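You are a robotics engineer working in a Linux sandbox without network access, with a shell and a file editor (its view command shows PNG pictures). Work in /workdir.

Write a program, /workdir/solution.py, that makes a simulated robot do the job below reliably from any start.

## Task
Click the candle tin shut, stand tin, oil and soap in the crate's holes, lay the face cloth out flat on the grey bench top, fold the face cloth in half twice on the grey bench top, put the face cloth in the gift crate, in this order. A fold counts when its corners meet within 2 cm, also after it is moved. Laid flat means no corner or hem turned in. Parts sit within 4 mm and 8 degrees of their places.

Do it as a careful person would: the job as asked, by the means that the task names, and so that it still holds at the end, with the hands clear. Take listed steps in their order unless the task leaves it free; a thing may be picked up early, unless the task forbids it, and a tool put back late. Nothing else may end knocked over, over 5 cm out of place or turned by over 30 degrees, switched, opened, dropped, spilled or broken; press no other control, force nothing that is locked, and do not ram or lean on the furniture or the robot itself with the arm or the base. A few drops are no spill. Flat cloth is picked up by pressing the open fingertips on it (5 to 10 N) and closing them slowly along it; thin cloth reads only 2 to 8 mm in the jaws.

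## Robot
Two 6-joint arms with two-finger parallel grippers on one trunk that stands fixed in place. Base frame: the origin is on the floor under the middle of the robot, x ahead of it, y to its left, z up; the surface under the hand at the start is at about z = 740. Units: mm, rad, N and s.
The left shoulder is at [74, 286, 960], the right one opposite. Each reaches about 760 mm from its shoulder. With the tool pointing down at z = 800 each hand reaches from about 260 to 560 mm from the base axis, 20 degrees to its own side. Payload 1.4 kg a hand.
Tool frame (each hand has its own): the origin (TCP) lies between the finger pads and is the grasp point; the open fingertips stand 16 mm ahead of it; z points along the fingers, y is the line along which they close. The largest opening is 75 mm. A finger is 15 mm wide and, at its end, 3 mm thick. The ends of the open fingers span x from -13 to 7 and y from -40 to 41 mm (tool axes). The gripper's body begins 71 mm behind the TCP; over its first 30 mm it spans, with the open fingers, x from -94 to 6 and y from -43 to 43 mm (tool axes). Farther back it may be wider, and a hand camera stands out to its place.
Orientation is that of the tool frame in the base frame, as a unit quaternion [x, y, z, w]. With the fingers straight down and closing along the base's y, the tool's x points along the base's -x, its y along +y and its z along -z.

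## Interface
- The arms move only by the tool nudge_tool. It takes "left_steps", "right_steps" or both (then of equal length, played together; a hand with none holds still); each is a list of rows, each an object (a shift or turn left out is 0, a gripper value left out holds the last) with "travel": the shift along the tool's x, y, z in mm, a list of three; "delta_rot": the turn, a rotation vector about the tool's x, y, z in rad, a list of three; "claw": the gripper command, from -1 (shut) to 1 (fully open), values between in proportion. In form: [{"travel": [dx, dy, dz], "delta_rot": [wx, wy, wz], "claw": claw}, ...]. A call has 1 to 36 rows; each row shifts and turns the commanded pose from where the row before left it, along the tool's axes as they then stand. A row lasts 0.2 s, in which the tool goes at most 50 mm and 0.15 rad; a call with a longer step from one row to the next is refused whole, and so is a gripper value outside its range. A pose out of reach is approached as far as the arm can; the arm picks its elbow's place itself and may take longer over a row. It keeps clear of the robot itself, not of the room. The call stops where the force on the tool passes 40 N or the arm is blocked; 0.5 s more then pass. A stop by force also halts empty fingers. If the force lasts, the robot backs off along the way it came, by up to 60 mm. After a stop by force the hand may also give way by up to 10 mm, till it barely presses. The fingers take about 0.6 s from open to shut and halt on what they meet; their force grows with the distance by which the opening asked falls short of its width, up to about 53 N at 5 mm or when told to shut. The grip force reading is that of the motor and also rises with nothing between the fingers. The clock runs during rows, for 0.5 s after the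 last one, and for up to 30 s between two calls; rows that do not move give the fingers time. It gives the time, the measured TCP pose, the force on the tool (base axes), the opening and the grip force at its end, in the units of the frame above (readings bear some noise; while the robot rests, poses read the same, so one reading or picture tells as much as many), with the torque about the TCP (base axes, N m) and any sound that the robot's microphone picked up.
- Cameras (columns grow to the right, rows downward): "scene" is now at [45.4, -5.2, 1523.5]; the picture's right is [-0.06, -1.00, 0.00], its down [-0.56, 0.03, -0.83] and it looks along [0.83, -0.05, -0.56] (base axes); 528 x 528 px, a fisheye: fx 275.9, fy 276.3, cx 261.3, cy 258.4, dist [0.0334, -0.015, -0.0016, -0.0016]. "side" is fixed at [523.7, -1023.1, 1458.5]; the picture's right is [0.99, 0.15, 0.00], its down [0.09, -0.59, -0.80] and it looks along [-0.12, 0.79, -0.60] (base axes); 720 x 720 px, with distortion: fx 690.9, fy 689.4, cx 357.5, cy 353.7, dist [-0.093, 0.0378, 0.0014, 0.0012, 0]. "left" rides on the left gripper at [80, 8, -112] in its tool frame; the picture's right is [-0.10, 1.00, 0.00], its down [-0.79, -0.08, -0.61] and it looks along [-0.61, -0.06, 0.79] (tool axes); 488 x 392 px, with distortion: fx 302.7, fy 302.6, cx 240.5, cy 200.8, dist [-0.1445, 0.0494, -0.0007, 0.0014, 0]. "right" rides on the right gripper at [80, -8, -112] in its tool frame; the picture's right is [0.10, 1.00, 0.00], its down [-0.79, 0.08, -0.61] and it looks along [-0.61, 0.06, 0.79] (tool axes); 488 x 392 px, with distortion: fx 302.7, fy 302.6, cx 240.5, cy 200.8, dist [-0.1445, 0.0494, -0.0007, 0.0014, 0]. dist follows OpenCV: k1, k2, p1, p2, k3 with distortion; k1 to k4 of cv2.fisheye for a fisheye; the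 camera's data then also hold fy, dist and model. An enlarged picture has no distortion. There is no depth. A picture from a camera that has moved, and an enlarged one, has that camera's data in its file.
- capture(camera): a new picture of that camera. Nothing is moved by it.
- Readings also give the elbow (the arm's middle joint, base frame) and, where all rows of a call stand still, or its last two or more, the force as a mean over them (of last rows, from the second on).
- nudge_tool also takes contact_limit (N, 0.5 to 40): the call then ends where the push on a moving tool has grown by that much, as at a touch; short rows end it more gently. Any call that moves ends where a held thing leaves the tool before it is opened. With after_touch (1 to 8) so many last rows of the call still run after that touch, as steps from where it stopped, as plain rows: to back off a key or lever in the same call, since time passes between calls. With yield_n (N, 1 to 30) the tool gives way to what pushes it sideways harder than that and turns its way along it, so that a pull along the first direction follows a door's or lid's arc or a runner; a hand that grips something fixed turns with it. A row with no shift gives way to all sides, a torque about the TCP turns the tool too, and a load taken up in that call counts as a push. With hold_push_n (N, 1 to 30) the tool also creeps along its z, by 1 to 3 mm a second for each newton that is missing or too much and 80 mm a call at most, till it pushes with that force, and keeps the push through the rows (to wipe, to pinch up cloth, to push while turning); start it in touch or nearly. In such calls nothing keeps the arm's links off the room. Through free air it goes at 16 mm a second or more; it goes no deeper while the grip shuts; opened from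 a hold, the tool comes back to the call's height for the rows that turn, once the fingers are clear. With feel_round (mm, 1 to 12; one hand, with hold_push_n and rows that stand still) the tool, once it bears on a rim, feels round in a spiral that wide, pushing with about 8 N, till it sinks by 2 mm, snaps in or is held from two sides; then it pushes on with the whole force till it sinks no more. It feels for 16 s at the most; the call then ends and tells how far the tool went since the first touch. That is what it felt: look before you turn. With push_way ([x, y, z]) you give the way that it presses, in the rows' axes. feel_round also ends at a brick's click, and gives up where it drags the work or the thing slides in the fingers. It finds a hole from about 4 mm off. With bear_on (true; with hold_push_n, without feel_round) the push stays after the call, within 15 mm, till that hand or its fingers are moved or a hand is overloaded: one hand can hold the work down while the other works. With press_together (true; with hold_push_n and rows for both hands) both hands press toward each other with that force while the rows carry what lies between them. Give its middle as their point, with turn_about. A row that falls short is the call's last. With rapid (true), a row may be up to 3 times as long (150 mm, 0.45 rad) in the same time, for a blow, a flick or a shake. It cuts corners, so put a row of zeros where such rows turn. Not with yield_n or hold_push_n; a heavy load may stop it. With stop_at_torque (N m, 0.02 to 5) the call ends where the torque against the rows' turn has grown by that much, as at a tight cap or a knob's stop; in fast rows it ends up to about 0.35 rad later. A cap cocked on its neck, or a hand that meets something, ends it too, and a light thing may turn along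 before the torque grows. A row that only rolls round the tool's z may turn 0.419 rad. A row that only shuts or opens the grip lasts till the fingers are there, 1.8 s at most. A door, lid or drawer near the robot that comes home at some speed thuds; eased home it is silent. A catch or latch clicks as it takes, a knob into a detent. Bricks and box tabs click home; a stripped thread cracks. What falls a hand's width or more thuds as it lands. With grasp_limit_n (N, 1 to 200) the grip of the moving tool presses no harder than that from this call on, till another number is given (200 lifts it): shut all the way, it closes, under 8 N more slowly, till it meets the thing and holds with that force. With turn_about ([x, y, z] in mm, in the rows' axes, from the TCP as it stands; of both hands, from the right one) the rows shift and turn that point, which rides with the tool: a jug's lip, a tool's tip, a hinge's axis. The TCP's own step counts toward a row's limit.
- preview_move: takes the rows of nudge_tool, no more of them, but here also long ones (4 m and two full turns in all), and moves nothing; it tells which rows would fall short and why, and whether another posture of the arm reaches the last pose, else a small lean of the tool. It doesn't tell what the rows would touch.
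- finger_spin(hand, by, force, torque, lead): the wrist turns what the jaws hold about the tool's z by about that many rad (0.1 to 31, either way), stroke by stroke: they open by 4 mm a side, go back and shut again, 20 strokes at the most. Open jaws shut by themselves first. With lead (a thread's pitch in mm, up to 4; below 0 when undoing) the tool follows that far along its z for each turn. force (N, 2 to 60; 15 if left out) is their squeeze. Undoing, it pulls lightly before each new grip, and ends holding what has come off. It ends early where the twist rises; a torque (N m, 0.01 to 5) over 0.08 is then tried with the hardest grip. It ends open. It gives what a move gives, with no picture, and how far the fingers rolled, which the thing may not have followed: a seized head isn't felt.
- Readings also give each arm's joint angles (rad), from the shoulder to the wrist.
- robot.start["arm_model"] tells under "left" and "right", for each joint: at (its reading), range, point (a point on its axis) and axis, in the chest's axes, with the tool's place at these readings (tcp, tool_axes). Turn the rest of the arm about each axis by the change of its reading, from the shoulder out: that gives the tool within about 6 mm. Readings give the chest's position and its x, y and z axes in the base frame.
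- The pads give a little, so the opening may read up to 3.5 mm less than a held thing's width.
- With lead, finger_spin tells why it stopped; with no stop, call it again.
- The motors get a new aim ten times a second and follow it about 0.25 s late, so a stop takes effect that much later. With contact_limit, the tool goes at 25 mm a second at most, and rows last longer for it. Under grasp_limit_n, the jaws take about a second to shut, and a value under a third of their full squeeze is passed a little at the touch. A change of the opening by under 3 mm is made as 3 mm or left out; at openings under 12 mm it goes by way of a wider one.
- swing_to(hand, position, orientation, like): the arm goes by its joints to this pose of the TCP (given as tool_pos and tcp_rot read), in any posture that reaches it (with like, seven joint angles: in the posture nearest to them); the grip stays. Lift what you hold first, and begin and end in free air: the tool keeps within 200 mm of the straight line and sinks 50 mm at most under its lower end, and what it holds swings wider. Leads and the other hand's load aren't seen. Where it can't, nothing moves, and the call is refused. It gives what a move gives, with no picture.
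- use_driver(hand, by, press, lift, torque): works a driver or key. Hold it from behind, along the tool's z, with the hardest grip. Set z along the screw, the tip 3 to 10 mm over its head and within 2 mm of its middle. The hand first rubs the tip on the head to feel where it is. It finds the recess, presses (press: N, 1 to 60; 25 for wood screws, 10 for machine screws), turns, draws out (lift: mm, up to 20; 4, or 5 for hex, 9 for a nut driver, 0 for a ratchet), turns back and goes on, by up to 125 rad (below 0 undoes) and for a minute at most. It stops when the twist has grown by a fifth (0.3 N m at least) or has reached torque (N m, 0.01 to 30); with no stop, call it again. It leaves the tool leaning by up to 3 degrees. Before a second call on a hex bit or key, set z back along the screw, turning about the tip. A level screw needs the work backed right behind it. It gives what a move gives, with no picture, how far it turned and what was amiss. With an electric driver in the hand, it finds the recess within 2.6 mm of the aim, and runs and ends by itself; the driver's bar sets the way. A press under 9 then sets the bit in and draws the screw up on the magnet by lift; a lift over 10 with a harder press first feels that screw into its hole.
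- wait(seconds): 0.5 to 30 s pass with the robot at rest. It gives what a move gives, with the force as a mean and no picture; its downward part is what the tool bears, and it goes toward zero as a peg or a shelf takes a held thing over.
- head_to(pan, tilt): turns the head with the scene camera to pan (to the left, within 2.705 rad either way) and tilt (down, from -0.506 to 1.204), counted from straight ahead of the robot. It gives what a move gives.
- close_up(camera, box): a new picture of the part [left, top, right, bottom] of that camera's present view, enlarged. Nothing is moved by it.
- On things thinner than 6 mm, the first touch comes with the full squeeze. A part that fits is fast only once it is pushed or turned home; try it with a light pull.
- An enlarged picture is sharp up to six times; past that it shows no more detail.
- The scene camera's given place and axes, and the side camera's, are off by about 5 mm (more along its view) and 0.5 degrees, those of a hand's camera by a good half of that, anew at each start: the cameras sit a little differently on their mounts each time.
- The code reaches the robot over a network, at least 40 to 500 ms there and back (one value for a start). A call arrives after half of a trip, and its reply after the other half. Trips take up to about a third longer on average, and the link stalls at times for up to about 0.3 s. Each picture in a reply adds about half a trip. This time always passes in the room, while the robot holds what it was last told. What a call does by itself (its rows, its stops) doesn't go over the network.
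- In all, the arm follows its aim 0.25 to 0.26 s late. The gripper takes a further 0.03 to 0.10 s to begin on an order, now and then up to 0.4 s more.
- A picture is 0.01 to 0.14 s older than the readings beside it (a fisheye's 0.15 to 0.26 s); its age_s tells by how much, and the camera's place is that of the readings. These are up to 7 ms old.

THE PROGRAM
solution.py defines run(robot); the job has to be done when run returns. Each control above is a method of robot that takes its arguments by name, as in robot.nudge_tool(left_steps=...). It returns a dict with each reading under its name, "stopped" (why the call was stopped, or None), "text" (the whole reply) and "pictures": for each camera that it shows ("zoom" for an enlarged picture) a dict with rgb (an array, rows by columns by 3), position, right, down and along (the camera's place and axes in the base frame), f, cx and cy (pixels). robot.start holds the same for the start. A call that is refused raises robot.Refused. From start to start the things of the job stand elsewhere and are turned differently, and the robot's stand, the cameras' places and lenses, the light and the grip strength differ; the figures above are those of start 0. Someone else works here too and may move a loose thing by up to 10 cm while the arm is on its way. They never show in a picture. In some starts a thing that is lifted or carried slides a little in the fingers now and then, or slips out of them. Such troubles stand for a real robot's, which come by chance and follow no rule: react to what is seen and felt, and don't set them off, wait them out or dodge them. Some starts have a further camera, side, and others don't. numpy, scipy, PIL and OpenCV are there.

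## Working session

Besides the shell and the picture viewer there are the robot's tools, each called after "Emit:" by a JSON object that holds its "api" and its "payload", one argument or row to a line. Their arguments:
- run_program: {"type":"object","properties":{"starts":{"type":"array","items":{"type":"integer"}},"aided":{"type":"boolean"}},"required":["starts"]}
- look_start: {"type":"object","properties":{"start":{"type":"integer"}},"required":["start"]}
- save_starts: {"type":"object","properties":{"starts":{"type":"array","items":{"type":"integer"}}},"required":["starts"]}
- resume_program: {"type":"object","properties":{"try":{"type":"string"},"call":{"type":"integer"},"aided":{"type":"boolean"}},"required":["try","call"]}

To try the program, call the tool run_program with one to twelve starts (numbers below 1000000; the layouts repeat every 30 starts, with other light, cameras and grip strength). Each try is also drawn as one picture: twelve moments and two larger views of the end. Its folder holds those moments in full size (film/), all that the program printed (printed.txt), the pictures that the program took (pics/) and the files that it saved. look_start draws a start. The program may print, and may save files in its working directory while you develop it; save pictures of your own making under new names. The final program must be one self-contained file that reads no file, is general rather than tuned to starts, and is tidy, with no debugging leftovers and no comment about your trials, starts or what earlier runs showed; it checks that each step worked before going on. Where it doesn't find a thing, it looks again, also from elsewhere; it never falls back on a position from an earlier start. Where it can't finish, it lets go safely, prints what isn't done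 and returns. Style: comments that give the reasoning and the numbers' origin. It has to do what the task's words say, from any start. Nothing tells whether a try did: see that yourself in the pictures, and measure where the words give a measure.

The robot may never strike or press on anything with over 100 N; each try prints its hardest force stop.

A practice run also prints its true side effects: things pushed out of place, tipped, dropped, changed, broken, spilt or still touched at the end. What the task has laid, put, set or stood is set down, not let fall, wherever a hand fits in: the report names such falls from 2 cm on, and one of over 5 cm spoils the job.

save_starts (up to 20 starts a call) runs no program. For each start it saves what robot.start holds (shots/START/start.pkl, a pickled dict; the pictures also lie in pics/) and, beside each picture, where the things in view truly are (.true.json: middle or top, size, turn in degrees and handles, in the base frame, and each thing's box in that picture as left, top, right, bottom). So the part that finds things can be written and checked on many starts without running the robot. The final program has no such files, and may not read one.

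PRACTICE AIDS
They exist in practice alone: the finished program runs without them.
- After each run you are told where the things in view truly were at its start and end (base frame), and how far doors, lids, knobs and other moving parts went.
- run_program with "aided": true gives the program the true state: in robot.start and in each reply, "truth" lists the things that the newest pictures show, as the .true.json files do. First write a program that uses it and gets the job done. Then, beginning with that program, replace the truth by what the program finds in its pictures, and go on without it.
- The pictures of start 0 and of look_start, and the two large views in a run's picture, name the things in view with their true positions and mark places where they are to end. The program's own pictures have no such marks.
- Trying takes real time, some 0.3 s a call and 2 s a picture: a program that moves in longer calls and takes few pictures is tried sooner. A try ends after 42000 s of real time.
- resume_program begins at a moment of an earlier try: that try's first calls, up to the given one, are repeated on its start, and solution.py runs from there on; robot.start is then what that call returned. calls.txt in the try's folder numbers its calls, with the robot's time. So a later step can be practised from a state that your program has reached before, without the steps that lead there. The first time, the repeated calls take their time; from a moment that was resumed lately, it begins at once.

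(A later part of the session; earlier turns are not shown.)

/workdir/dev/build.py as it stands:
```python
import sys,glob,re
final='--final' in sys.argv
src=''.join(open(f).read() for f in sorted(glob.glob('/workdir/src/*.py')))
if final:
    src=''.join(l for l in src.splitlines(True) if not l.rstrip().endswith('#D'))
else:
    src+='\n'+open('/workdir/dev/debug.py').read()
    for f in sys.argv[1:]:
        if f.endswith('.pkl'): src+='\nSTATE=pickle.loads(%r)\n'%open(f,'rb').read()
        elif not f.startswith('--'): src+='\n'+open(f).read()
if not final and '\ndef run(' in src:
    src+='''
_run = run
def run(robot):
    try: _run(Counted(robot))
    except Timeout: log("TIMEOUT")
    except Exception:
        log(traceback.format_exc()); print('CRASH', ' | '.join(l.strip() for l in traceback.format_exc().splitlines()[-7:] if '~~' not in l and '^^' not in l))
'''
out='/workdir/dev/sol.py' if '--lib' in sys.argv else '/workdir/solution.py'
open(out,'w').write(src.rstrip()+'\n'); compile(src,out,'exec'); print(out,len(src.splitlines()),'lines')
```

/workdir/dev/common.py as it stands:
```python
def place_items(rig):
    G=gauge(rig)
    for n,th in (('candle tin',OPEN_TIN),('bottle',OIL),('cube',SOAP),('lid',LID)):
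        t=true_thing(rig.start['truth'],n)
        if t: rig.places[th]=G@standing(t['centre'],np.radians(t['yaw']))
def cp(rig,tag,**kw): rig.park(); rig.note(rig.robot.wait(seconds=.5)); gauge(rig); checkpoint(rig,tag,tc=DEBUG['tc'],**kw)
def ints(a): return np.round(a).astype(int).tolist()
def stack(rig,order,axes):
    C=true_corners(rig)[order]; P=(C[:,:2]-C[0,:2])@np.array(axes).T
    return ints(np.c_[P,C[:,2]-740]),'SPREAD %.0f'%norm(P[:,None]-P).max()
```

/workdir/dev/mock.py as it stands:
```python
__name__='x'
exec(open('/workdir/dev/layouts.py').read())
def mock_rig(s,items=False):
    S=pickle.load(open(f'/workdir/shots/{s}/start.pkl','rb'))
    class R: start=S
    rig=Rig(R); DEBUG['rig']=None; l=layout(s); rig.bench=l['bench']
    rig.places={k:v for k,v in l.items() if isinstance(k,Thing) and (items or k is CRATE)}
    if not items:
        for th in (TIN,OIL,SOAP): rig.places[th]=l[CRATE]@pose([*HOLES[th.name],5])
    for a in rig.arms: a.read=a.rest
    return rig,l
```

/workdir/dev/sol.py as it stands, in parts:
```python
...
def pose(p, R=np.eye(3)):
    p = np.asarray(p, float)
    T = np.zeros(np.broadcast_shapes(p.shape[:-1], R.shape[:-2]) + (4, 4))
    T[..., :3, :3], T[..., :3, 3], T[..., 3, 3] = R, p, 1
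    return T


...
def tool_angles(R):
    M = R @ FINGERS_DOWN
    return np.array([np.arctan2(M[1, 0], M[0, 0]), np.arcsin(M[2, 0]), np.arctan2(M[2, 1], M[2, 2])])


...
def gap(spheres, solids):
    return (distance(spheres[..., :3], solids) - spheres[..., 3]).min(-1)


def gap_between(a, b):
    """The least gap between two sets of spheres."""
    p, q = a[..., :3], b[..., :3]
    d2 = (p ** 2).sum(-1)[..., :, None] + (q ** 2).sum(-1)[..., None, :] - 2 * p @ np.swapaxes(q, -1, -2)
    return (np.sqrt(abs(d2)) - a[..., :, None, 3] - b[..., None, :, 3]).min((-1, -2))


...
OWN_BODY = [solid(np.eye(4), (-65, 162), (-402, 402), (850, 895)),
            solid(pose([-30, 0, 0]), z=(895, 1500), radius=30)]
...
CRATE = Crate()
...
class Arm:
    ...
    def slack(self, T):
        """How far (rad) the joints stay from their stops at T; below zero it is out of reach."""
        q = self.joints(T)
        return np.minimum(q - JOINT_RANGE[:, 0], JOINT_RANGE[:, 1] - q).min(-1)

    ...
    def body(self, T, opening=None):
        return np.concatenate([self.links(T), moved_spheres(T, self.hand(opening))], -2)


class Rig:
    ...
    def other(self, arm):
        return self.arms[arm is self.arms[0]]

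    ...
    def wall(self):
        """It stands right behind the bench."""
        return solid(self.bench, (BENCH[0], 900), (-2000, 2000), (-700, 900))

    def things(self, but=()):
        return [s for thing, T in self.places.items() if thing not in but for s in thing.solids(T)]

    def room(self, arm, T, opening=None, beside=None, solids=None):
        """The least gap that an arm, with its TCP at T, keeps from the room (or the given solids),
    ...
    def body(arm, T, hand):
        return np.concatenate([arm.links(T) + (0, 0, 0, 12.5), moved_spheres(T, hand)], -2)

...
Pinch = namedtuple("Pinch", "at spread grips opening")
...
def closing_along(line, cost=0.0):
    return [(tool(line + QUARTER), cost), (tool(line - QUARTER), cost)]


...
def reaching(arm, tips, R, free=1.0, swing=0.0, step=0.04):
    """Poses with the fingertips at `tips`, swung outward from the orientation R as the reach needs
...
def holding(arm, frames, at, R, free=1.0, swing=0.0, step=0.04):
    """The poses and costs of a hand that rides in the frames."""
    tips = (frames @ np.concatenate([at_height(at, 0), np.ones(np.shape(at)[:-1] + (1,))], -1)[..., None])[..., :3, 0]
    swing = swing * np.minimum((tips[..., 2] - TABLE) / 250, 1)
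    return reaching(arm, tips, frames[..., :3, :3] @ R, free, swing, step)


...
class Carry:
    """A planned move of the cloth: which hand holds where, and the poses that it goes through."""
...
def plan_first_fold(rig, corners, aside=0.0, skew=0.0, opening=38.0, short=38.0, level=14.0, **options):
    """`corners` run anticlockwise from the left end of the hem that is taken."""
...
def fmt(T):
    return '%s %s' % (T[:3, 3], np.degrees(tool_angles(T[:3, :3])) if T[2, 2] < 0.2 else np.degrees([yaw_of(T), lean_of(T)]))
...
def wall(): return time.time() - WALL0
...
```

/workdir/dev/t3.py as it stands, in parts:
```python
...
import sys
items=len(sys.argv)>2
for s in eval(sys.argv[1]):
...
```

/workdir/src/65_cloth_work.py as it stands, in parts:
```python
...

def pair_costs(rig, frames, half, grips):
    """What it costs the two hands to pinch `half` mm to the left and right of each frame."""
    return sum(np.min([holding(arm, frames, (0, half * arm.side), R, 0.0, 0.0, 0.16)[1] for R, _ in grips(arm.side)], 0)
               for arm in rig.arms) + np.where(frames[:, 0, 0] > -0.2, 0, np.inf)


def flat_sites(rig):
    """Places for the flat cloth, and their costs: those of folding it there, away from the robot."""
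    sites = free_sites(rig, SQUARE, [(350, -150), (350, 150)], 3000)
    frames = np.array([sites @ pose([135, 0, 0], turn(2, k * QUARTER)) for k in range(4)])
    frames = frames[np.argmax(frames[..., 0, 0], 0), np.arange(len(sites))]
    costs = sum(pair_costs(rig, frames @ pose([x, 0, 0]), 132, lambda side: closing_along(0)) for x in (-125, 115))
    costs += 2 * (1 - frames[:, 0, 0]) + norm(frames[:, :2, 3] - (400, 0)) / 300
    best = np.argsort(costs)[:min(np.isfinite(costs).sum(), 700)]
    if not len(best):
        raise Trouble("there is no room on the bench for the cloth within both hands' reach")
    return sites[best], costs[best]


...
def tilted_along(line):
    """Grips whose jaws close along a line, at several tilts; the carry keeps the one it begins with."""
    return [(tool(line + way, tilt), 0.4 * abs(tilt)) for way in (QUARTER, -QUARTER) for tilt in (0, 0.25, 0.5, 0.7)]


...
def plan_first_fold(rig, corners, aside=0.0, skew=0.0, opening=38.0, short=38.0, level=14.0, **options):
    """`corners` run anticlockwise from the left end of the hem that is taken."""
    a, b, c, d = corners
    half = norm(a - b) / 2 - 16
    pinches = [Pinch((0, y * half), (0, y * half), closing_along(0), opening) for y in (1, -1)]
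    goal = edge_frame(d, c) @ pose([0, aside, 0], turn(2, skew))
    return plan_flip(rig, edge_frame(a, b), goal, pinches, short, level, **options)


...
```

```bash
cd /workdir && sed -i 's/^items=len(sys.argv)>2/items=len(sys.argv)>2; log=lambda *a:0/' dev/t3.py && cat > /tmp/d.py <<'E'
exec(open('/workdir/dev/mock.py').read())
rig,l=mock_rig(7)
for x in (245,255,265,275,285,300):
  for y in (100,135,170,250):
    out=[]
    for R,_ in closing_along(0):
        arm=rig.arms[0]
        T,c=reaching(arm,np.array([[x,y,740.],[x,y,815.]]),R,np.array([0,1.]))
        b=arm.body(T,38.)
        out.append((c.round(2),arm.slack(T).round(2),gap(b[...,4:,:],OWN_BODY).round(),gap_between(b[..., :3, :], b[..., 12:, :]).round()))
    print(x,y,*out)
E
python3 /tmp/d.py | sed 's/array//g'
```

```text
245 100 (([inf, inf]), ([-0.4, -0.2]), ([38., 55.]), ([177., 151.])) (([0., 0.]), ([0.9, 0.8]), ([41., 39.]), ([169., 144.]))
245 135 (([0.3, inf]), ([ 0.1, -0.1]), ([42., 57.]), ([126., 138.])) (([0., 0.]), ([0.7, 0.8]), ([41., 39.]), ([161., 135.]))
245 170 (([0.1, 0.3]), ([0.1, 0.1]), ([41., 18.]), ([122.,  88.])) (([0., 0.]), ([0.6, 0.7]), ([41., 39.]), ([158., 130.]))
245 250 (([0., 0.]), ([0.3, 0.5]), ([41., 39.]), ([112., 104.])) (([0., 0.]), ([0.4, 0.5]), ([41., 39.]), ([127., 121.]))
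255 100 (([inf, inf]), ([-0.4, -0.2]), ([48., 66.]), ([181., 157.])) (([0., 0.]), ([0.9, 0.8]), ([50., 49.]), ([175., 151.]))
255 135 (([0.3, inf]), ([ 0.1, -0.1]), ([51., 67.]), ([133., 144.])) (([0., 0.]), ([0.8, 0.8]), ([50., 49.]), ([168., 142.]))
255 170 (([0. , 0.2]), ([0.1, 0.1]), ([50., 33.]), ([130., 102.])) (([0., 0.]), ([0.7, 0.8]), ([50., 49.]), ([164., 138.]))
255 250 (([0., 0.]), ([0.4, 0.5]), ([50., 49.]), ([119., 112.])) (([0., 0.]), ([0.5, 0.6]), ([50., 49.]), ([134., 128.]))
265 100 (([0.5, inf]), ([ 0.1, -0.2]), ([61., 76.]), ([147., 163.])) (([0., 0.]), ([0.9, 0.8]), ([60., 59.]), ([181., 158.]))
265 135 (([0.2, inf]), ([ 0.1, -0.1]), ([61., 78.]), ([140., 151.])) (([0., 0.]), ([0.8, 0.8]), ([60., 59.]), ([174., 149.]))
265 170 (([0. , 0.1]), ([0.1, 0.1]), ([60., 52.]), ([137., 123.])) (([0., 0.]), ([0.7, 0.8]), ([60., 59.]), ([170., 145.]))
265 250 (([0., 0.]), ([0.4, 0.5]), ([60., 59.]), ([126., 119.])) (([0., 0.]), ([0.5, 0.6]), ([60., 59.]), ([141., 135.]))
275 100 (([0.5, inf]), ([ 0.1, -0.2]), ([72., 87.]), ([153., 169.])) (([0., 0.]), ([0.9, 0.8]), ([70., 69.]), ([187., 165.]))
275 135 (([0.2, inf]), ([ 0.1, -0.1]), ([70., 88.]), ([148., 157.])) (([0., 0.]), ([0.8, 0.8]), ([70., 69.]), ([180., 157.]))
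275 170 (([0., 0.]), ([0.1, 0.1]), ([70., 69.]), ([145., 140.])) (([0., 0.]), ([0.7, 0.8]), ([70., 69.]), ([177., 153.]))
275 250 (([0., 0.]), ([0.5, 0.5]), ([70., 69.]), ([133., 127.])) (([0., 0.]), ([0.5, 0.7]), ([70., 69.]), ([147., 142.]))
285 100 (([0.4, inf]), ([ 0.1, -0.1]), ([82., 97.]), ([160., 175.])) (([0., 0.]), ([1. , 0.8]), ([80., 79.]), ([193., 172.]))
285 135 (([0.2, inf]), ([ 0.1, -0. ]), ([80., 98.]), ([155., 164.])) (([0., 0.]), ([0.9, 0.8]), ([80., 79.]), ([187., 164.]))
285 170 (([0., 0.]), ([0.1, 0.1]), ([80., 79.]), ([152., 147.])) (([0., 0.]), ([0.8, 0.8]), ([80., 79.]), ([183., 160.]))
285 250 (([0., 0.]), ([0.5, 0.5]), ([80., 79.]), ([140., 135.])) (([0., 0.]), ([0.6, 0.7]), ([80., 79.]), ([154., 149.]))
300 100 (([0.4, inf]), ([ 0.1, -0.1]), ([ 96., 113.]), ([171., 185.])) (([0., 0.]), ([1. , 0.8]), ([94., 94.]), ([203., 183.]))
300 135 (([0.2, inf]), ([ 0.1, -0. ]), ([ 95., 114.]), ([166., 175.])) (([0., 0.]), ([0.9, 0.8]), ([94., 94.]), ([197., 176.]))
300 170 (([0., 0.]), ([0.1, 0.1]), ([94., 94.]), ([163., 158.])) (([0., 0.]), ([0.8, 0.8]), ([94., 94.]), ([193., 172.]))
300 250 (([0., 0.]), ([0.5, 0.5]), ([94., 94.]), ([151., 146.])) (([0., 0.]), ([0.6, 0.7]), ([94., 94.]), ([165., 160.]))
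```

```bash
cd /workdir && cat > /tmp/d.py <<'E'
exec(open('/workdir/dev/mock.py').read())
rig,l=mock_rig(7)
Q=np.array([(254,140),(254,-160),(554,-160),(554,140.)])
oc=Carry.clear
def clear(s):
    r=oc(s); 
    ways = {arm: np.concatenate([s.down[arm], s.tracks[arm][::2], s.tracks[arm][-1:]]) for arm in s.holds}
    for a,w in ways.items(): print(a.name,np.degrees(tool_angles(s.holds[a].R)), rig.room(a,w,38.,ways[rig.other(a)],rig.things()+[rig.wall()]), gap(a.body(w,38.),rig.things()))
    return r
Carry.clear=clear
print(plan_first_fold(rig,Q,creep=1.)); print(fmt(rig.places[CRATE]))
E
python3 /tmp/d.py | sed 's/array//g'
```

```text
left [-90.   0.   0.] [-27.9 -27.9 -27.9 -20.3 -14.7  -9.   -2.7   2.9   7.9  11.6  14.8  16.1] [297.6 279.2 261.  257.8 258.8 254.8 251.1 245.9 238.6 232.  224.7 221.5]
right [90.  0.  0.] [-27.9 -27.9 -27.9 -20.3 -14.7  -9.   -2.7   2.9   7.9  11.6  14.8  16.1] [193.1 183.6 175.2 152.4 137.6 117.2  94.2  72.   49.9  40.4  37.1  37.2]
None
[ 533. -356.  740.] [69.  0.]
```

```bash
cd /workdir && python3 - <<'E'
p='src/65_cloth_work.py'; s=open(p).read()
s=s.replace("pinches = [Pinch((0, y * half), (0, y * half), closing_along(0), opening) for y in (1, -1)]\n    goal","pinches = [Pinch((0, y * half), (0, y * half), tilted_along(0), opening) for y in (1, -1)]\n    goal")
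s=s.replace('''def pair_costs(rig, frames, half, grips):
    """What it costs the two hands to pinch `half` mm to the left and right of each frame."""
    return sum(np.min([holding(arm, frames, (0, half * arm.side), R, 0.0, 0.0, 0.16)[1] for R, _ in grips(arm.side)], 0)
               for arm in rig.arms) + np.where(frames[:, 0, 0] > -0.2, 0, np.inf)
''','''def pair_costs(rig, frames, free):
    """What it costs the two hands to hold a hem that runs through each frame."""
    return sum(np.min([holding(arm, frames, (0, 132 * arm.side), R, free, 0.0, 0.08)[1] for R, _ in closing_along(0)], 0)
               for arm in rig.arms)
''')
s=s.replace('''    costs = sum(pair_costs(rig, frames @ pose([x, 0, 0]), 132, lambda side: closing_along(0)) for x in (-125, 115))
''','''    costs = pair_costs(rig, frames @ pose([-125, 0, 0]), 0.0) + 3 * pair_costs(rig, frames @ pose([115, 0, 0]), 1.0)
''')
open(p,'w').write(s)
E
python3 dev/build.py --lib && (python3 dev/t3.py "range(0,15)" > /tmp/a.txt 2>&1 & python3 dev/t3.py "range(15,30)" > /tmp/b.txt 2>&1; wait; cat /tmp/a.txt /tmp/b.txt)
```

```text
/workdir/dev/sol.py 1695 lines
0 corner 0.9@390,-162/71 r(1.4s) hem 3.2@639,-10/-179 rl(0.5s) f1 0.5@615,-9/0 lr(0.0s) f2 1.8@607,85/90 r(0.0s)
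1 corner 0.7@363,-195/63 r(1.1s) hem 3.1@639,39/-179 rl(0.3s) f1 0.5@615,40/0 lr(0.0s) f2 1.2@608,-55/-89 l(0.0s)
2 corner 0.4@391,4/87 l(1.4s) hem 2.3@547,196/-178 rl(0.4s) f1 0.3@524,196/1 lr(0.0s) f2 0.1@513,290/91 l(0.1s)
3 corner 0.5@365,-176/80 r(1.2s) hem 0.4@539,39/-179 rl(0.4s) f1 0.0@515,40/0 lr(0.0s) f2 0.2@507,135/90 l(0.0s)
4 corner 0.5@353,-167/67 r(0.8s) hem 1.6@596,12/177 rl(0.3s) f1 0.3@573,12/-2 lr(0.0s) f2 0.3@569,107/87 l(0.0s)
5 corner 1.0@446,209/-95 l(1.1s) hem 0.5@558,-54/179 rl(0.4s) f1 0.1@535,-54/0 lr(0.0s) f2 0.2@526,-149/-90 r(0.0s)
6 corner 0.5@327,-194/71 r(0.7s) hem 0.5@544,56/-179 rl(0.5s) f1 0.1@520,56/0 lr(0.0s) f2 0.2@511,152/90 l(0.1s)
7 corner 0.5@335,-196/68 r(1.0s) hem 0.7@539,-10/-179 rl(0.3s) f1 0.1@515,-10/0 lr(0.0s) f2 0.2@508,-106/-90 r(0.0s)
8 corner 1.0@326,10/78 l(0.8s) hem None(0.4s) TROUBLE 
9 corner 0.6@396,-183/67 r(1.4s) hem 3.2@640,24/-179 rl(0.4s) f1 0.5@617,24/0 lr(0.0s) f2 1.8@611,-71/-89 l(0.0s)
10 corner 0.4@357,-199/78 r(1.3s) hem 0.3@548,25/176 rl(0.7s) f1 0.0@524,26/-3 lr(0.1s) f2 0.2@523,121/85 l(0.0s)
11 corner 0.6@345,-189/71 r(1.4s) hem 1.6@598,-32/-179 rl(0.6s) f1 0.2@574,-32/0 lr(0.1s) f2 0.3@569,-127/-89 r(0.0s)
12 corner 0.6@414,5/73 l(1.3s) hem 7.3@655,174/142 rl(0.2s) f1 1.0@637,188/-37 lr(0.0s) f2 0.3@573,117/-127 l(0.0s)
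13 corner 0.6@547,305/-102 l(1.1s) hem 4.2@648,117/-179 rl(0.8s) f1 0.7@624,117/0 lr(0.0s) f2 0.3@615,212/90 l(0.0s)
14 corner 0.5@343,-178/73 r(1.3s) hem 0.3@546,31/177 rl(0.5s) f1 0.0@523,32/-3 lr(0.0s) f2 0.2@520,127/86 l(0.1s)
15 corner 0.5@325,-191/68 r(1.3s) hem 0.5@540,24/-179 rl(0.4s) f1 0.1@517,24/0 lr(0.0s) f2 0.2@507,119/90 l(0.0s)
16 corner 0.5@307,-188/69 r(1.2s) hem 0.3@550,14/177 rl(0.5s) f1 0.0@527,16/-2 lr(0.0s) f2 0.2@523,111/87 l(0.0s)
17 corner 0.7@371,-163/66 r(1.2s) hem 1.4@589,-10/-179 rl(0.3s) f1 0.2@565,-9/0 lr(0.0s) f2 0.3@558,-105/-89 r(0.1s)
18 TROUBLE there is no room on the bench for the cloth within both hands' reach
19 TROUBLE there is no room on the bench for the cloth within both hands' reach
20 corner 0.6@356,-177/69 r(1.2s) hem 1.6@600,21/-177 rl(0.3s) f1 0.3@577,19/2 lr(0.0s) f2 1.0@574,-75/-87 l(0.0s)
21 corner 0.7@390,-162/71 r(1.0s) hem 3.2@639,-10/-179 rl(0.4s) f1 0.5@615,-9/0 lr(0.0s) f2 1.8@607,85/90 r(0.0s)
22 corner 0.5@325,-191/68 r(1.2s) hem 0.5@540,24/-179 rl(0.4s) f1 0.1@517,24/0 lr(0.0s) f2 0.2@507,119/90 l(0.0s)
23 corner 0.7@371,-163/66 r(0.9s) hem 1.4@589,-10/-179 rl(0.3s) f1 0.2@565,-9/0 lr(0.0s) f2 0.3@558,-105/-89 r(0.1s)
24 corner 0.4@309,338/-63 l(0.8s) hem 3.3@552,103/140 rl(0.3s) f1 0.3@534,118/-39 lr(0.0s) f2 0.1@467,49/-129 l(0.0s)
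25 corner 0.7@390,-162/71 r(1.1s) hem 3.2@639,-10/-179 rl(0.4s) f1 0.5@615,-9/0 lr(0.0s) f2 1.8@607,85/90 r(0.0s)
26 corner 0.7@390,-162/71 r(1.0s) hem 3.2@639,-10/-179 rl(0.4s) f1 0.5@615,-9/0 lr(0.0s) f2 1.8@607,85/90 r(0.0s)
27 corner 0.6@323,318/-60 l(0.6s) hem 1.9@570,103/175 rl(0.2s) f1 0.2@546,106/-4 lr(0.0s) f2 0.2@546,201/85 l(0.0s)
28 corner 0.5@320,-169/67 r(1.0s) hem 0.8@564,38/-176 rl(0.6s) f1 0.1@540,37/4 lr(0.1s) f2 0.2@525,132/94 l(0.1s)
29 corner 0.5@325,-191/68 r(1.2s) hem 0.5@540,24/-179 rl(0.4s) f1 0.1@517,24/0 lr(0.1s) f2 0.2@507,119/90 l(0.0s)
```

```bash
cd /workdir && python3 dev/build.py dev/common.py dev/c8.py
```

```text
/workdir/solution.py 1759 lines
```

Emit:
{"api": "run_program", "payload": {
  "starts": [4,6,7,10,14,17,20,21,22,26,37,40],
  "aided": true
}}

```text
start 4: the program ran to its end; ended at 160 s after 75 calls; force stops 1, the hardest at 48 N; side effects: face cloth is still touched; picture: runs/022_start4/film.png
truly, at the start (base frame, mm): gift crate middle [538.0, -335.0, 760.0], turned -97.0 degrees; copper candle tin middle [308.0, -586.0, 765.0], turned -40.0 degrees; bath oil bottle middle [424.0, -564.0, 778.0], turned -118.0 degrees; soap cube middle [344.0, -510.0, 757.0], turned -4.0 degrees; copper tin lid middle [323.0, -432.0, 746.0], turned -112.0 degrees; face cloth middle [376.0, -90.0, 765.0], its own corners [[400.0, -16.0, 743.0], [336.0, -95.0, 743.0], [390.0, -234.0, 743.0], [442.0, -8.0, 743.0]], 28% lying open; grey bench top top [523.0, -150.0, 740.0], turned -90.0 degrees; gift crate top [542.0, -298.0, 745.0], turned -97.0 degrees
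truly, at the end (base frame, mm): gift crate middle [538.0, -335.0, 760.0], turned -97.0 degrees; copper candle tin middle [308.0, -586.0, 765.0], turned -40.0 degrees; bath oil bottle middle [424.0, -564.0, 778.0], turned -118.0 degrees; soap cube middle [344.0, -510.0, 757.0], turned -4.0 degrees; copper tin lid middle [323.0, -432.0, 746.0], turned -112.0 degrees; face cloth middle [557.0, 21.0, 781.0], its own corners [[573.0, 175.0, 833.0], [566.0, -103.0, 820.0], [556.0, -141.0, 744.0], [618.0, 149.0, 743.0]], 35% lying open; grey bench top top [523.0, -150.0, 740.0], turned -90.0 degrees; gift crate top [542.0, -298.0, 745.0], turned -97.0 degrees
CRASH File "solution.py", line 891, in park | self.travel({arm: arm.rest for arm in arms or self.arms}) | File "solution.py", line 888, in travel | raise Trouble("an arm was stopped on its way") | <run_path>.Trouble: an arm was stopped on its way

start 6: the program ran to its end; ended at 328 s after 140 calls; force stops 0; side effects: none; picture: runs/022_start6/film.png
truly, at the start (base frame, mm): gift crate middle [502.0, -373.0, 760.0], turned -63.0 degrees; copper candle tin middle [253.0, -474.0, 765.0], turned 63.0 degrees; bath oil bottle middle [209.0, -224.0, 778.0], turned 25.0 degrees; soap cube middle [309.0, -264.0, 757.0], turned -178.0 degrees; copper tin lid middle [225.0, -573.0, 746.0], turned 57.0 degrees; face cloth middle [411.0, -59.0, 763.0], its own corners [[415.0, 13.0, 744.0], [354.0, -78.0, 743.0], [445.0, -213.0, 743.0], [439.0, 26.0, 743.0]], 31% lying open; grey bench top top [423.0, -100.0, 740.0], turned -90.0 degrees; gift crate top [484.0, -339.0, 745.0], turned -63.0 degrees
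truly, at the end (base frame, mm): gift crate middle [502.0, -373.0, 760.0], turned -63.0 degrees; copper candle tin middle [253.0, -474.0, 765.0], turned 63.0 degrees; bath oil bottle middle [209.0, -224.0, 778.0], turned 25.0 degrees; soap cube middle [309.0, -264.0, 757.0], turned -178.0 degrees; copper tin lid middle [225.0, -573.0, 746.0], turned 57.0 degrees; face cloth middle [510.0, -53.0, 757.0], its own corners [[561.0, -145.0, 768.0], [531.0, -141.0, 765.0], [572.0, -138.0, 746.0], [536.0, 63.0, 743.0]], 28% lying open; grey bench top top [423.0, -100.0, 740.0], turned -90.0 degrees; gift crate top [484.0, -339.0, 745.0], turned -63.0 degrees

start 7: the program ran to its end; ended at 163 s after 74 calls; force stops 1, the hardest at 46 N; side effects: face cloth is still touched; picture: runs/022_start7/film.png
truly, at the start (base frame, mm): gift crate middle [533.0, -356.0, 760.0], turned 69.0 degrees; copper candle tin middle [323.0, -200.0, 765.0], turned 147.0 degrees; bath oil bottle middle [333.0, -486.0, 778.0], turned -28.0 degrees; soap cube middle [255.0, -48.0, 757.0], turned 169.0 degrees; copper tin lid middle [304.0, -363.0, 746.0], turned 137.0 degrees; face cloth middle [451.0, 33.0, 763.0], its own corners [[473.0, 97.0, 743.0], [397.0, 36.0, 743.0], [422.0, -125.0, 743.0], [535.0, 110.0, 743.0]], 31% lying open; grey bench top top [473.0, -50.0, 740.0], turned -90.0 degrees; gift crate top [520.0, -392.0, 745.0], turned 69.0 degrees
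truly, at the end (base frame, mm): gift crate middle [533.0, -356.0, 760.0], turned 69.0 degrees; copper candle tin middle [323.0, -200.0, 765.0], turned 147.0 degrees; bath oil bottle middle [333.0, -486.0, 778.0], turned -28.0 degrees; soap cube middle [255.0, -48.0, 757.0], turned 169.0 degrees; copper tin lid middle [304.0, -363.0, 746.0], turned 137.0 degrees; face cloth middle [558.0, 54.0, 775.0], its own corners [[586.0, 195.0, 812.0], [544.0, -80.0, 816.0], [539.0, -106.0, 743.0], [643.0, 170.0, 745.0]], 36% lying open; grey bench top top [473.0, -50.0, 740.0], turned -90.0 degrees; gift crate top [520.0, -392.0, 745.0], turned 69.0 degrees
CRASH File "solution.py", line 891, in park | self.travel({arm: arm.rest for arm in arms or self.arms}) | File "solution.py", line 888, in travel | raise Trouble("an arm was stopped on its way") | <run_path>.Trouble: an arm was stopped on its way

start 10: the program ran to its end; ended at 309 s after 122 calls; force stops 0; side effects: none; picture: runs/022_start10/film.png
truly, at the start (base frame, mm): gift crate middle [518.0, -389.0, 760.0], turned 179.0 degrees; copper candle tin middle [330.0, -218.0, 765.0], turned -5.0 degrees; bath oil bottle middle [315.0, -565.0, 778.0], turned 113.0 degrees; soap cube middle [339.0, -643.0, 757.0], turned -14.0 degrees; copper tin lid middle [299.0, -423.0, 746.0], turned -106.0 degrees; face cloth middle [427.0, -59.0, 764.0], its own corners [[431.0, 8.0, 743.0], [377.0, -70.0, 744.0], [451.0, -212.0, 743.0], [446.0, 16.0, 743.0]], 30% lying open; grey bench top top [473.0, -150.0, 740.0], turned -90.0 degrees; gift crate top [556.0, -390.0, 745.0], turned 179.0 degrees
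truly, at the end (base frame, mm): gift crate middle [518.0, -389.0, 760.0], turned 179.0 degrees; copper candle tin middle [330.0, -218.0, 765.0], turned -5.0 degrees; bath oil bottle middle [315.0, -565.0, 778.0], turned 113.0 degrees; soap cube middle [339.0, -643.0, 757.0], turned -14.0 degrees; copper tin lid middle [299.0, -423.0, 746.0], turned -106.0 degrees; face cloth middle [376.0, 5.0, 744.0], its own corners [[263.0, 143.0, 743.0], [290.0, -152.0, 743.0], [533.0, -128.0, 743.0], [501.0, 168.0, 743.0]], 89% lying open; grey bench top top [473.0, -150.0, 740.0], turned -90.0 degrees; gift crate top [556.0, -390.0, 745.0], turned 179.0 degrees

start 14: the program ran to its end; ended at 249 s after 96 calls; force stops 1, the hardest at 54 N; side effects: face cloth is still touched; picture: runs/022_start14/film.png
truly, at the start (base frame, mm): gift crate middle [546.0, -365.0, 760.0], turned 52.0 degrees; copper candle tin middle [310.0, -464.0, 765.0], turned 99.0 degrees; bath oil bottle middle [235.0, -594.0, 778.0], turned 110.0 degrees; soap cube middle [306.0, -574.0, 757.0], turned -134.0 degrees; copper tin lid middle [318.0, -333.0, 746.0], turned -77.0 degrees; face cloth middle [452.0, -7.0, 765.0], its own corners [[478.0, 68.0, 743.0], [410.0, -12.0, 743.0], [465.0, -144.0, 743.0], [528.0, 73.0, 744.0]], 28% lying open; grey bench top top [473.0, -100.0, 740.0], turned -90.0 degrees; gift crate top [523.0, -395.0, 745.0], turned 52.0 degrees
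truly, at the end (base frame, mm): gift crate middle [546.0, -365.0, 760.0], turned 52.0 degrees; copper candle tin middle [310.0, -464.0, 765.0], turned 99.0 degrees; bath oil bottle middle [235.0, -594.0, 778.0], turned 110.0 degrees; soap cube middle [306.0, -574.0, 757.0], turned -134.0 degrees; copper tin lid middle [318.0, -333.0, 746.0], turned -77.0 degrees; face cloth middle [551.0, 31.0, 782.0], its own corners [[568.0, 173.0, 833.0], [551.0, -111.0, 824.0], [585.0, -116.0, 745.0], [599.0, 180.0, 743.0]], 34% lying open; grey bench top top [473.0, -100.0, 740.0], turned -90.0 degrees; gift crate top [523.0, -395.0, 745.0], turned 52.0 degrees
CRASH File "solution.py", line 891, in park | self.travel({arm: arm.rest for arm in arms or self.arms}) | File "solution.py", line 888, in travel | raise Trouble("an arm was stopped on its way") | <run_path>.Trouble: an arm was stopped on its way

start 17: the program ran to its end; ended at 298 s after 123 calls; force stops 1, the hardest at 50 N; side effects: face cloth is still touched; picture: runs/022_start17/film.png
truly, at the start (base frame, mm): gift crate middle [605.0, -410.0, 760.0], turned 138.0 degrees; copper candle tin middle [352.0, -255.0, 765.0], turned -81.0 degrees; bath oil bottle middle [379.0, -411.0, 778.0], turned 160.0 degrees; soap cube middle [386.0, -539.0, 757.0], turned 121.0 degrees; copper tin lid middle [304.0, -355.0, 746.0], turned -66.0 degrees; face cloth middle [478.0, -40.0, 764.0], its own corners [[515.0, 13.0, 745.0], [422.0, -25.0, 743.0], [427.0, -191.0, 743.0], [546.0, 17.0, 743.0]], 31% lying open; grey bench top top [523.0, -50.0, 740.0], turned -90.0 degrees; gift crate top [633.0, -436.0, 745.0], turned 138.0 degrees
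truly, at the end (base frame, mm): gift crate middle [605.0, -410.0, 760.0], turned 138.0 degrees; copper candle tin middle [352.0, -255.0, 765.0], turned -81.0 degrees; bath oil bottle middle [379.0, -411.0, 778.0], turned 160.0 degrees; soap cube middle [386.0, -539.0, 757.0], turned 121.0 degrees; copper tin lid middle [304.0, -355.0, 746.0], turned -66.0 degrees; face cloth middle [548.0, 8.0, 802.0], its own corners [[541.0, -117.0, 870.0], [561.0, 167.0, 849.0], [611.0, 131.0, 743.0], [558.0, -160.0, 746.0]], 33% lying open; grey bench top top [523.0, -50.0, 740.0], turned -90.0 degrees; gift crate top [633.0, -436.0, 745.0], turned 138.0 degrees
CRASH File "solution.py", line 891, in park | self.travel({arm: arm.rest for arm in arms or self.arms}) | File "solution.py", line 888, in travel | raise Trouble("an arm was stopped on its way") | <run_path>.Trouble: an arm was stopped on its way

start 20: the program ran to its end; ended at 334 s after 125 calls; force stops 0; side effects: none; picture: runs/022_start20/film.png
truly, at the start (base frame, mm): gift crate middle [568.0, -362.0, 760.0], turned 131.0 degrees; copper candle tin middle [314.0, -232.0, 765.0], turned 158.0 degrees; bath oil bottle middle [325.0, -374.0, 778.0], turned -140.0 degrees; soap cube middle [297.0, -540.0, 757.0], turned -130.0 degrees; copper tin lid middle [323.0, -452.0, 746.0], turned 64.0 degrees; face cloth middle [496.0, 10.0, 766.0], its own corners [[549.0, 57.0, 743.0], [449.0, 21.0, 743.0], [423.0, -127.0, 743.0], [559.0, 56.0, 743.0]], 27% lying open; grey bench top top [523.0, -100.0, 740.0], turned -90.0 degrees; gift crate top [593.0, -390.0, 745.0], turned 131.0 degrees
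truly, at the end (base frame, mm): gift crate middle [568.0, -362.0, 760.0], turned 131.0 degrees; copper candle tin middle [314.0, -232.0, 765.0], turned 158.0 degrees; bath oil bottle middle [325.0, -374.0, 778.0], turned -140.0 degrees; soap cube middle [297.0, -540.0, 757.0], turned -130.0 degrees; copper tin lid middle [323.0, -452.0, 746.0], turned 64.0 degrees; face cloth middle [381.0, -32.0, 752.0], its own corners [[364.0, -75.0, 743.0], [458.0, 40.0, 743.0], [452.0, 101.0, 751.0], [345.0, -42.0, 762.0]], 39% lying open; grey bench top top [523.0, -100.0, 740.0], turned -90.0 degrees; gift crate top [593.0, -390.0, 745.0], turned 131.0 degrees

start 21: the program ran to its end; ended at 372 s after 144 calls; force stops 0; side effects: face cloth is still touched; picture: runs/022_start21/film.png
truly, at the start (base frame, mm): gift crate middle [603.0, -408.0, 760.0], turned 171.0 degrees; copper candle tin middle [376.0, -200.0, 765.0], turned -94.0 degrees; bath oil bottle middle [371.0, -401.0, 778.0], turned -58.0 degrees; soap cube middle [348.0, -471.0, 757.0], turned 63.0 degrees; copper tin lid middle [379.0, -551.0, 746.0], turned 34.0 degrees; face cloth middle [527.0, 16.0, 765.0], its own corners [[554.0, 78.0, 743.0], [475.0, 19.0, 743.0], [495.0, -139.0, 743.0], [571.0, 83.0, 743.0]], 29% lying open; grey bench top top [573.0, -50.0, 740.0], turned -90.0 degrees; gift crate top [640.0, -414.0, 745.0], turned 171.0 degrees
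truly, at the end (base frame, mm): gift crate middle [603.0, -408.0, 760.0], turned 171.0 degrees; copper candle tin middle [376.0, -200.0, 765.0], turned -94.0 degrees; bath oil bottle middle [371.0, -401.0, 778.0], turned -58.0 degrees; soap cube middle [348.0, -471.0, 757.0], turned 63.0 degrees; copper tin lid middle [379.0, -551.0, 746.0], turned 34.0 degrees; face cloth middle [631.0, -193.0, 760.0], its own corners [[614.0, 6.0, 745.0], [727.0, -267.0, 743.0], [589.0, -360.0, 822.0], [689.0, -107.0, 754.0]], 43% lying open; grey bench top top [573.0, -50.0, 740.0], turned -90.0 degrees; gift crate top [640.0, -414.0, 745.0], turned 171.0 degrees
CRASH File "solution.py", line 891, in park | self.travel({arm: arm.rest for arm in arms or self.arms}) | File "solution.py", line 888, in travel | raise Trouble("an arm was stopped on its way") | <run_path>.Trouble: an arm was stopped on its way

start 22: the program ran to its end; ended at 225 s after 96 calls; force stops 1, the hardest at 54 N; side effects: face cloth is still touched; picture: runs/022_start22/film.png
truly, at the start (base frame, mm): gift crate middle [535.0, -506.0, 760.0], turned 41.0 degrees; copper candle tin middle [344.0, -227.0, 765.0], turned -67.0 degrees; bath oil bottle middle [313.0, -456.0, 778.0], turned -168.0 degrees; soap cube middle [234.0, -373.0, 757.0], turned -172.0 degrees; copper tin lid middle [301.0, -605.0, 746.0], turned -107.0 degrees; face cloth middle [394.0, -50.0, 764.0], its own corners [[415.0, 24.0, 743.0], [341.0, -47.0, 743.0], [379.0, -200.0, 743.0], [463.0, 28.0, 744.0]], 30% lying open; grey bench top top [473.0, -150.0, 740.0], turned -90.0 degrees; gift crate top [506.0, -531.0, 745.0], turned 41.0 degrees
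truly, at the end (base frame, mm): gift crate middle [535.0, -506.0, 760.0], turned 41.0 degrees; copper candle tin middle [344.0, -227.0, 765.0], turned -67.0 degrees; bath oil bottle middle [313.0, -456.0, 778.0], turned -168.0 degrees; soap cube middle [234.0, -373.0, 757.0], turned -172.0 degrees; copper tin lid middle [301.0, -605.0, 746.0], turned -107.0 degrees; face cloth middle [554.0, 22.0, 785.0], its own corners [[570.0, 170.0, 839.0], [552.0, -118.0, 834.0], [572.0, -133.0, 744.0], [608.0, 159.0, 748.0]], 33% lying open; grey bench top top [473.0, -150.0, 740.0], turned -90.0 degrees; gift crate top [506.0, -531.0, 745.0], turned 41.0 degrees
CRASH File "solution.py", line 891, in park | self.travel({arm: arm.rest for arm in arms or self.arms}) | File "solution.py", line 888, in travel | raise Trouble("an arm was stopped on its way") | <run_path>.Trouble: an arm was stopped on its way

start 26: the program ran to its end; ended at 336 s after 121 calls; force stops 1, the hardest at 51 N; side effects: face cloth is still touched; picture: runs/022_start26/film.png
truly, at the start (base frame, mm): gift crate middle [654.0, -382.0, 760.0], turned 142.0 degrees; copper candle tin middle [362.0, -231.0, 765.0], turned -80.0 degrees; bath oil bottle middle [347.0, -389.0, 778.0], turned -41.0 degrees; soap cube middle [433.0, -541.0, 757.0], turned 32.0 degrees; copper tin lid middle [393.0, -317.0, 746.0], turned -112.0 degrees; face cloth middle [537.0, 37.0, 765.0], its own corners [[573.0, 93.0, 743.0], [487.0, 39.0, 743.0], [497.0, -115.0, 743.0], [585.0, 98.0, 743.0]], 29% lying open; grey bench top top [573.0, -50.0, 740.0], turned -90.0 degrees; gift crate top [685.0, -405.0, 745.0], turned 142.0 degrees
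truly, at the end (base frame, mm): gift crate middle [654.0, -382.0, 760.0], turned 142.0 degrees; copper candle tin middle [362.0, -231.0, 765.0], turned -80.0 degrees; bath oil bottle middle [347.0, -389.0, 778.0], turned -41.0 degrees; soap cube middle [433.0, -541.0, 757.0], turned 32.0 degrees; copper tin lid middle [393.0, -317.0, 746.0], turned -112.0 degrees; face cloth middle [582.0, -1.0, 788.0], its own corners [[589.0, 148.0, 845.0], [590.0, -146.0, 840.0], [636.0, -147.0, 743.0], [632.0, 149.0, 746.0]], 37% lying open; grey bench top top [573.0, -50.0, 740.0], turned -90.0 degrees; gift crate top [685.0, -405.0, 745.0], turned 142.0 degrees
CRASH File "solution.py", line 891, in park | self.travel({arm: arm.rest for arm in arms or self.arms}) | File "solution.py", line 888, in travel | raise Trouble("an arm was stopped on its way") | <run_path>.Trouble: an arm was stopped on its way

start 37: the program ran to its end; ended at 295 s after 128 calls; force stops 0; side effects: none; picture: runs/022_start37/film.png
truly, at the start (base frame, mm): gift crate middle [533.0, -356.0, 760.0], turned 69.0 degrees; copper candle tin middle [323.0, -200.0, 765.0], turned 147.0 degrees; bath oil bottle middle [333.0, -486.0, 778.0], turned -28.0 degrees; soap cube middle [255.0, -48.0, 757.0], turned 169.0 degrees; copper tin lid middle [304.0, -363.0, 746.0], turned 137.0 degrees; face cloth middle [451.0, 33.0, 763.0], its own corners [[473.0, 97.0, 743.0], [397.0, 36.0, 743.0], [422.0, -125.0, 743.0], [535.0, 110.0, 743.0]], 31% lying open; grey bench top top [473.0, -50.0, 740.0], turned -90.0 degrees; gift crate top [520.0, -392.0, 745.0], turned 69.0 degrees
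truly, at the end (base frame, mm): gift crate middle [533.0, -356.0, 760.0], turned 69.0 degrees; copper candle tin middle [323.0, -200.0, 765.0], turned 147.0 degrees; bath oil bottle middle [333.0, -486.0, 778.0], turned -28.0 degrees; soap cube middle [255.0, -48.0, 757.0], turned 169.0 degrees; copper tin lid middle [304.0, -363.0, 746.0], turned 137.0 degrees; face cloth middle [528.0, 118.0, 749.0], its own corners [[433.0, 29.0, 750.0], [601.0, 80.0, 753.0], [444.0, 282.0, 743.0], [631.0, 223.0, 743.0]], 50% lying open; grey bench top top [473.0, -50.0, 740.0], turned -90.0 degrees; gift crate top [520.0, -392.0, 745.0], turned 69.0 degrees

start 40: the program ran to its end; ended at 143 s after 74 calls; force stops 1, the hardest at 51 N; side effects: face cloth is still touched; picture: runs/022_start40/film.png
truly, at the start (base frame, mm): gift crate middle [518.0, -389.0, 760.0], turned 179.0 degrees; copper candle tin middle [330.0, -218.0, 765.0], turned -5.0 degrees; bath oil bottle middle [315.0, -565.0, 778.0], turned 113.0 degrees; soap cube middle [339.0, -643.0, 757.0], turned -14.0 degrees; copper tin lid middle [299.0, -423.0, 746.0], turned -106.0 degrees; face cloth middle [427.0, -59.0, 764.0], its own corners [[431.0, 8.0, 743.0], [377.0, -69.0, 744.0], [451.0, -212.0, 743.0], [446.0, 16.0, 743.0]], 30% lying open; grey bench top top [473.0, -150.0, 740.0], turned -90.0 degrees; gift crate top [556.0, -389.0, 745.0], turned 179.0 degrees
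truly, at the end (base frame, mm): gift crate middle [518.0, -389.0, 760.0], turned 179.0 degrees; copper candle tin middle [330.0, -218.0, 765.0], turned -5.0 degrees; bath oil bottle middle [315.0, -565.0, 778.0], turned 113.0 degrees; soap cube middle [339.0, -643.0, 757.0], turned -14.0 degrees; copper tin lid middle [299.0, -423.0, 746.0], turned -106.0 degrees; face cloth middle [537.0, -2.0, 773.0], its own corners [[548.0, 133.0, 803.0], [545.0, -148.0, 820.0], [579.0, -143.0, 747.0], [565.0, 153.0, 745.0]], 34% lying open; grey bench top top [473.0, -150.0, 740.0], turned -90.0 degrees; gift crate top [556.0, -389.0, 745.0], turned 179.0 degrees
CRASH File "solution.py", line 891, in park | self.travel({arm: arm.rest for arm in arms or self.arms}) | File "solution.py", line 888, in travel | raise Trouble("an arm was stopped on its way") | <run_path>.Trouble: an arm was stopped on its way
```

```bash
cd /workdir && for d in runs/022_*; do echo == $d; grep -h "RES\|Error\|Trouble\|trouble\|TIMEOUT\|flat0" $d/log.txt | sed "s/'//g" | cut -c1-230; done
```

```text
== runs/022_start10
 308.4 TIMEOUT
== runs/022_start14
 224.1 CHECKPOINT flat0 call 89
    raise Trouble("an arm was stopped on its way")
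<run_path>.Trouble: an arm was stopped on its way
== runs/022_start17
 281.1 CHECKPOINT flat0 call 116
    raise Trouble("an arm was stopped on its way")
<run_path>.Trouble: an arm was stopped on its way
== runs/022_start20
 227.4 CHECKPOINT flat0 call 89
 260.4 RES1 {creep: 0.0, level: 20.0, peak: 0.42, aside: 11.0, short: 38.0} wipe 0 side 1 L [-48, 11, 10] R [-53, 12, 12] sides [298, 136, 314, 123]
 288.2 RES2 {creep: 1.0, inside: 60.0, lean: 0.5, level: 28.0, short: 48.0} wipe 0 [[0, 0, 3], [-17, 18, 3], [17, -18, 10], [-37, 14, 22]] SPREAD 63 sides [133, 148, 164, 152]
 332.5 TIMEOUT
== runs/022_start21
 146.5 CHECKPOINT flat0 call 67
 173.8 RES1 {creep: 1.0, level: 20.0, peak: 0.42, aside: 0.0, short: 38.0} wipe 0 side 1 L [-45, 1, 13] R [-58, 1, 12] sides [138, 299, 132, 300]
 202.2 RES2 {creep: 1.0, inside: 30.0, lean: 0.5, level: 28.0, short: 48.0} wipe 0 [[0, 0, 3], [-8, 22, 3], [-62, -39, 49], [-50, 0, 27]] SPREAD 82 sides [150, 136, 155, 119]
    raise Trouble("an arm was stopped on its way")
<run_path>.Trouble: an arm was stopped on its way
== runs/022_start22
 207.7 CHECKPOINT flat0 call 89
    raise Trouble("an arm was stopped on its way")
<run_path>.Trouble: an arm was stopped on its way
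== runs/022_start26
 191.6 trouble the cloth slipped out
 318.0 CHECKPOINT flat0 call 114
    raise Trouble("an arm was stopped on its way")
<run_path>.Trouble: an arm was stopped on its way
== runs/022_start37
 132.4 CHECKPOINT flat0 call 70
 156.5 RES1 {creep: 1.0, level: 12.0, peak: 0.33, aside: 11.0, short: 38.0} wipe 0 side 1 L [18, 16, 0] R [26, 14, -1] sides [297, 160, 298, 146]
 180.2 RES2 {creep: 1.0, inside: 30.0, lean: 0.0, level: 28.0, short: 48.0} wipe 0 [[0, 0, 5], [-13, 26, 3], [-11, 30, 44], [-33, 3, 34]] SPREAD 35 sides [149, 190, 129, 157]
 213.1 RES3 {over: 0.3, inside: 2.0, opening: 56.0} [[0, 0, 3], [20, 24, 3], [-33, 4, 25], [-25, -13, 19]] SPREAD 58 sides [113, 167, 114, 169]
 294.3 TIMEOUT
== runs/022_start4
 142.5 CHECKPOINT flat0 call 68
    raise Trouble("an arm was stopped on its way")
<run_path>.Trouble: an arm was stopped on its way
== runs/022_start40
 126.2 CHECKPOINT flat0 call 67
    raise Trouble("an arm was stopped on its way")
<run_path>.Trouble: an arm was stopped on its way
== runs/022_start6
 135.5 CHECKPOINT flat0 call 67
 166.1 RES1 {creep: 0.0, level: 12.0, peak: 0.33, aside: 11.0, short: 38.0} wipe 0 side 1 L [-34, 11, 10] R [-55, 9, 13] sides [292, 135, 309, 134]
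 192.6 RES2 {creep: 1.0, inside: 30.0, lean: 0.5, level: 28.0, short: 48.0} wipe 0 [[0, 0, 3], [-13, 20, 3], [-68, -46, 43], [-62, -16, 50]] SPREAD 86 sides [136, 156, 130, 147]
 298.4 RES1 {creep: 1.0, level: 20.0, peak: 0.33, aside: 0.0, short: 38.0} wipe 0 side 1 L [-22, -5, 29] R [-54, -3, 14] sides [134, 303, 130, 294]
 324.2 RES2 {creep: 1.0, inside: 30.0, lean: 0.5, level: 28.0, short: 48.0} wipe 1 [[0, 0, 6], [0, -41, 25], [6, -11, 28], [-203, -21, 3]] SPREAD 209 sides [148, 156, 216, 108]
 327.6 TIMEOUT
== runs/022_start7
 143.3 CHECKPOINT flat0 call 67
    raise Trouble("an arm was stopped on its way")
<run_path>.Trouble: an arm was stopped on its way
```

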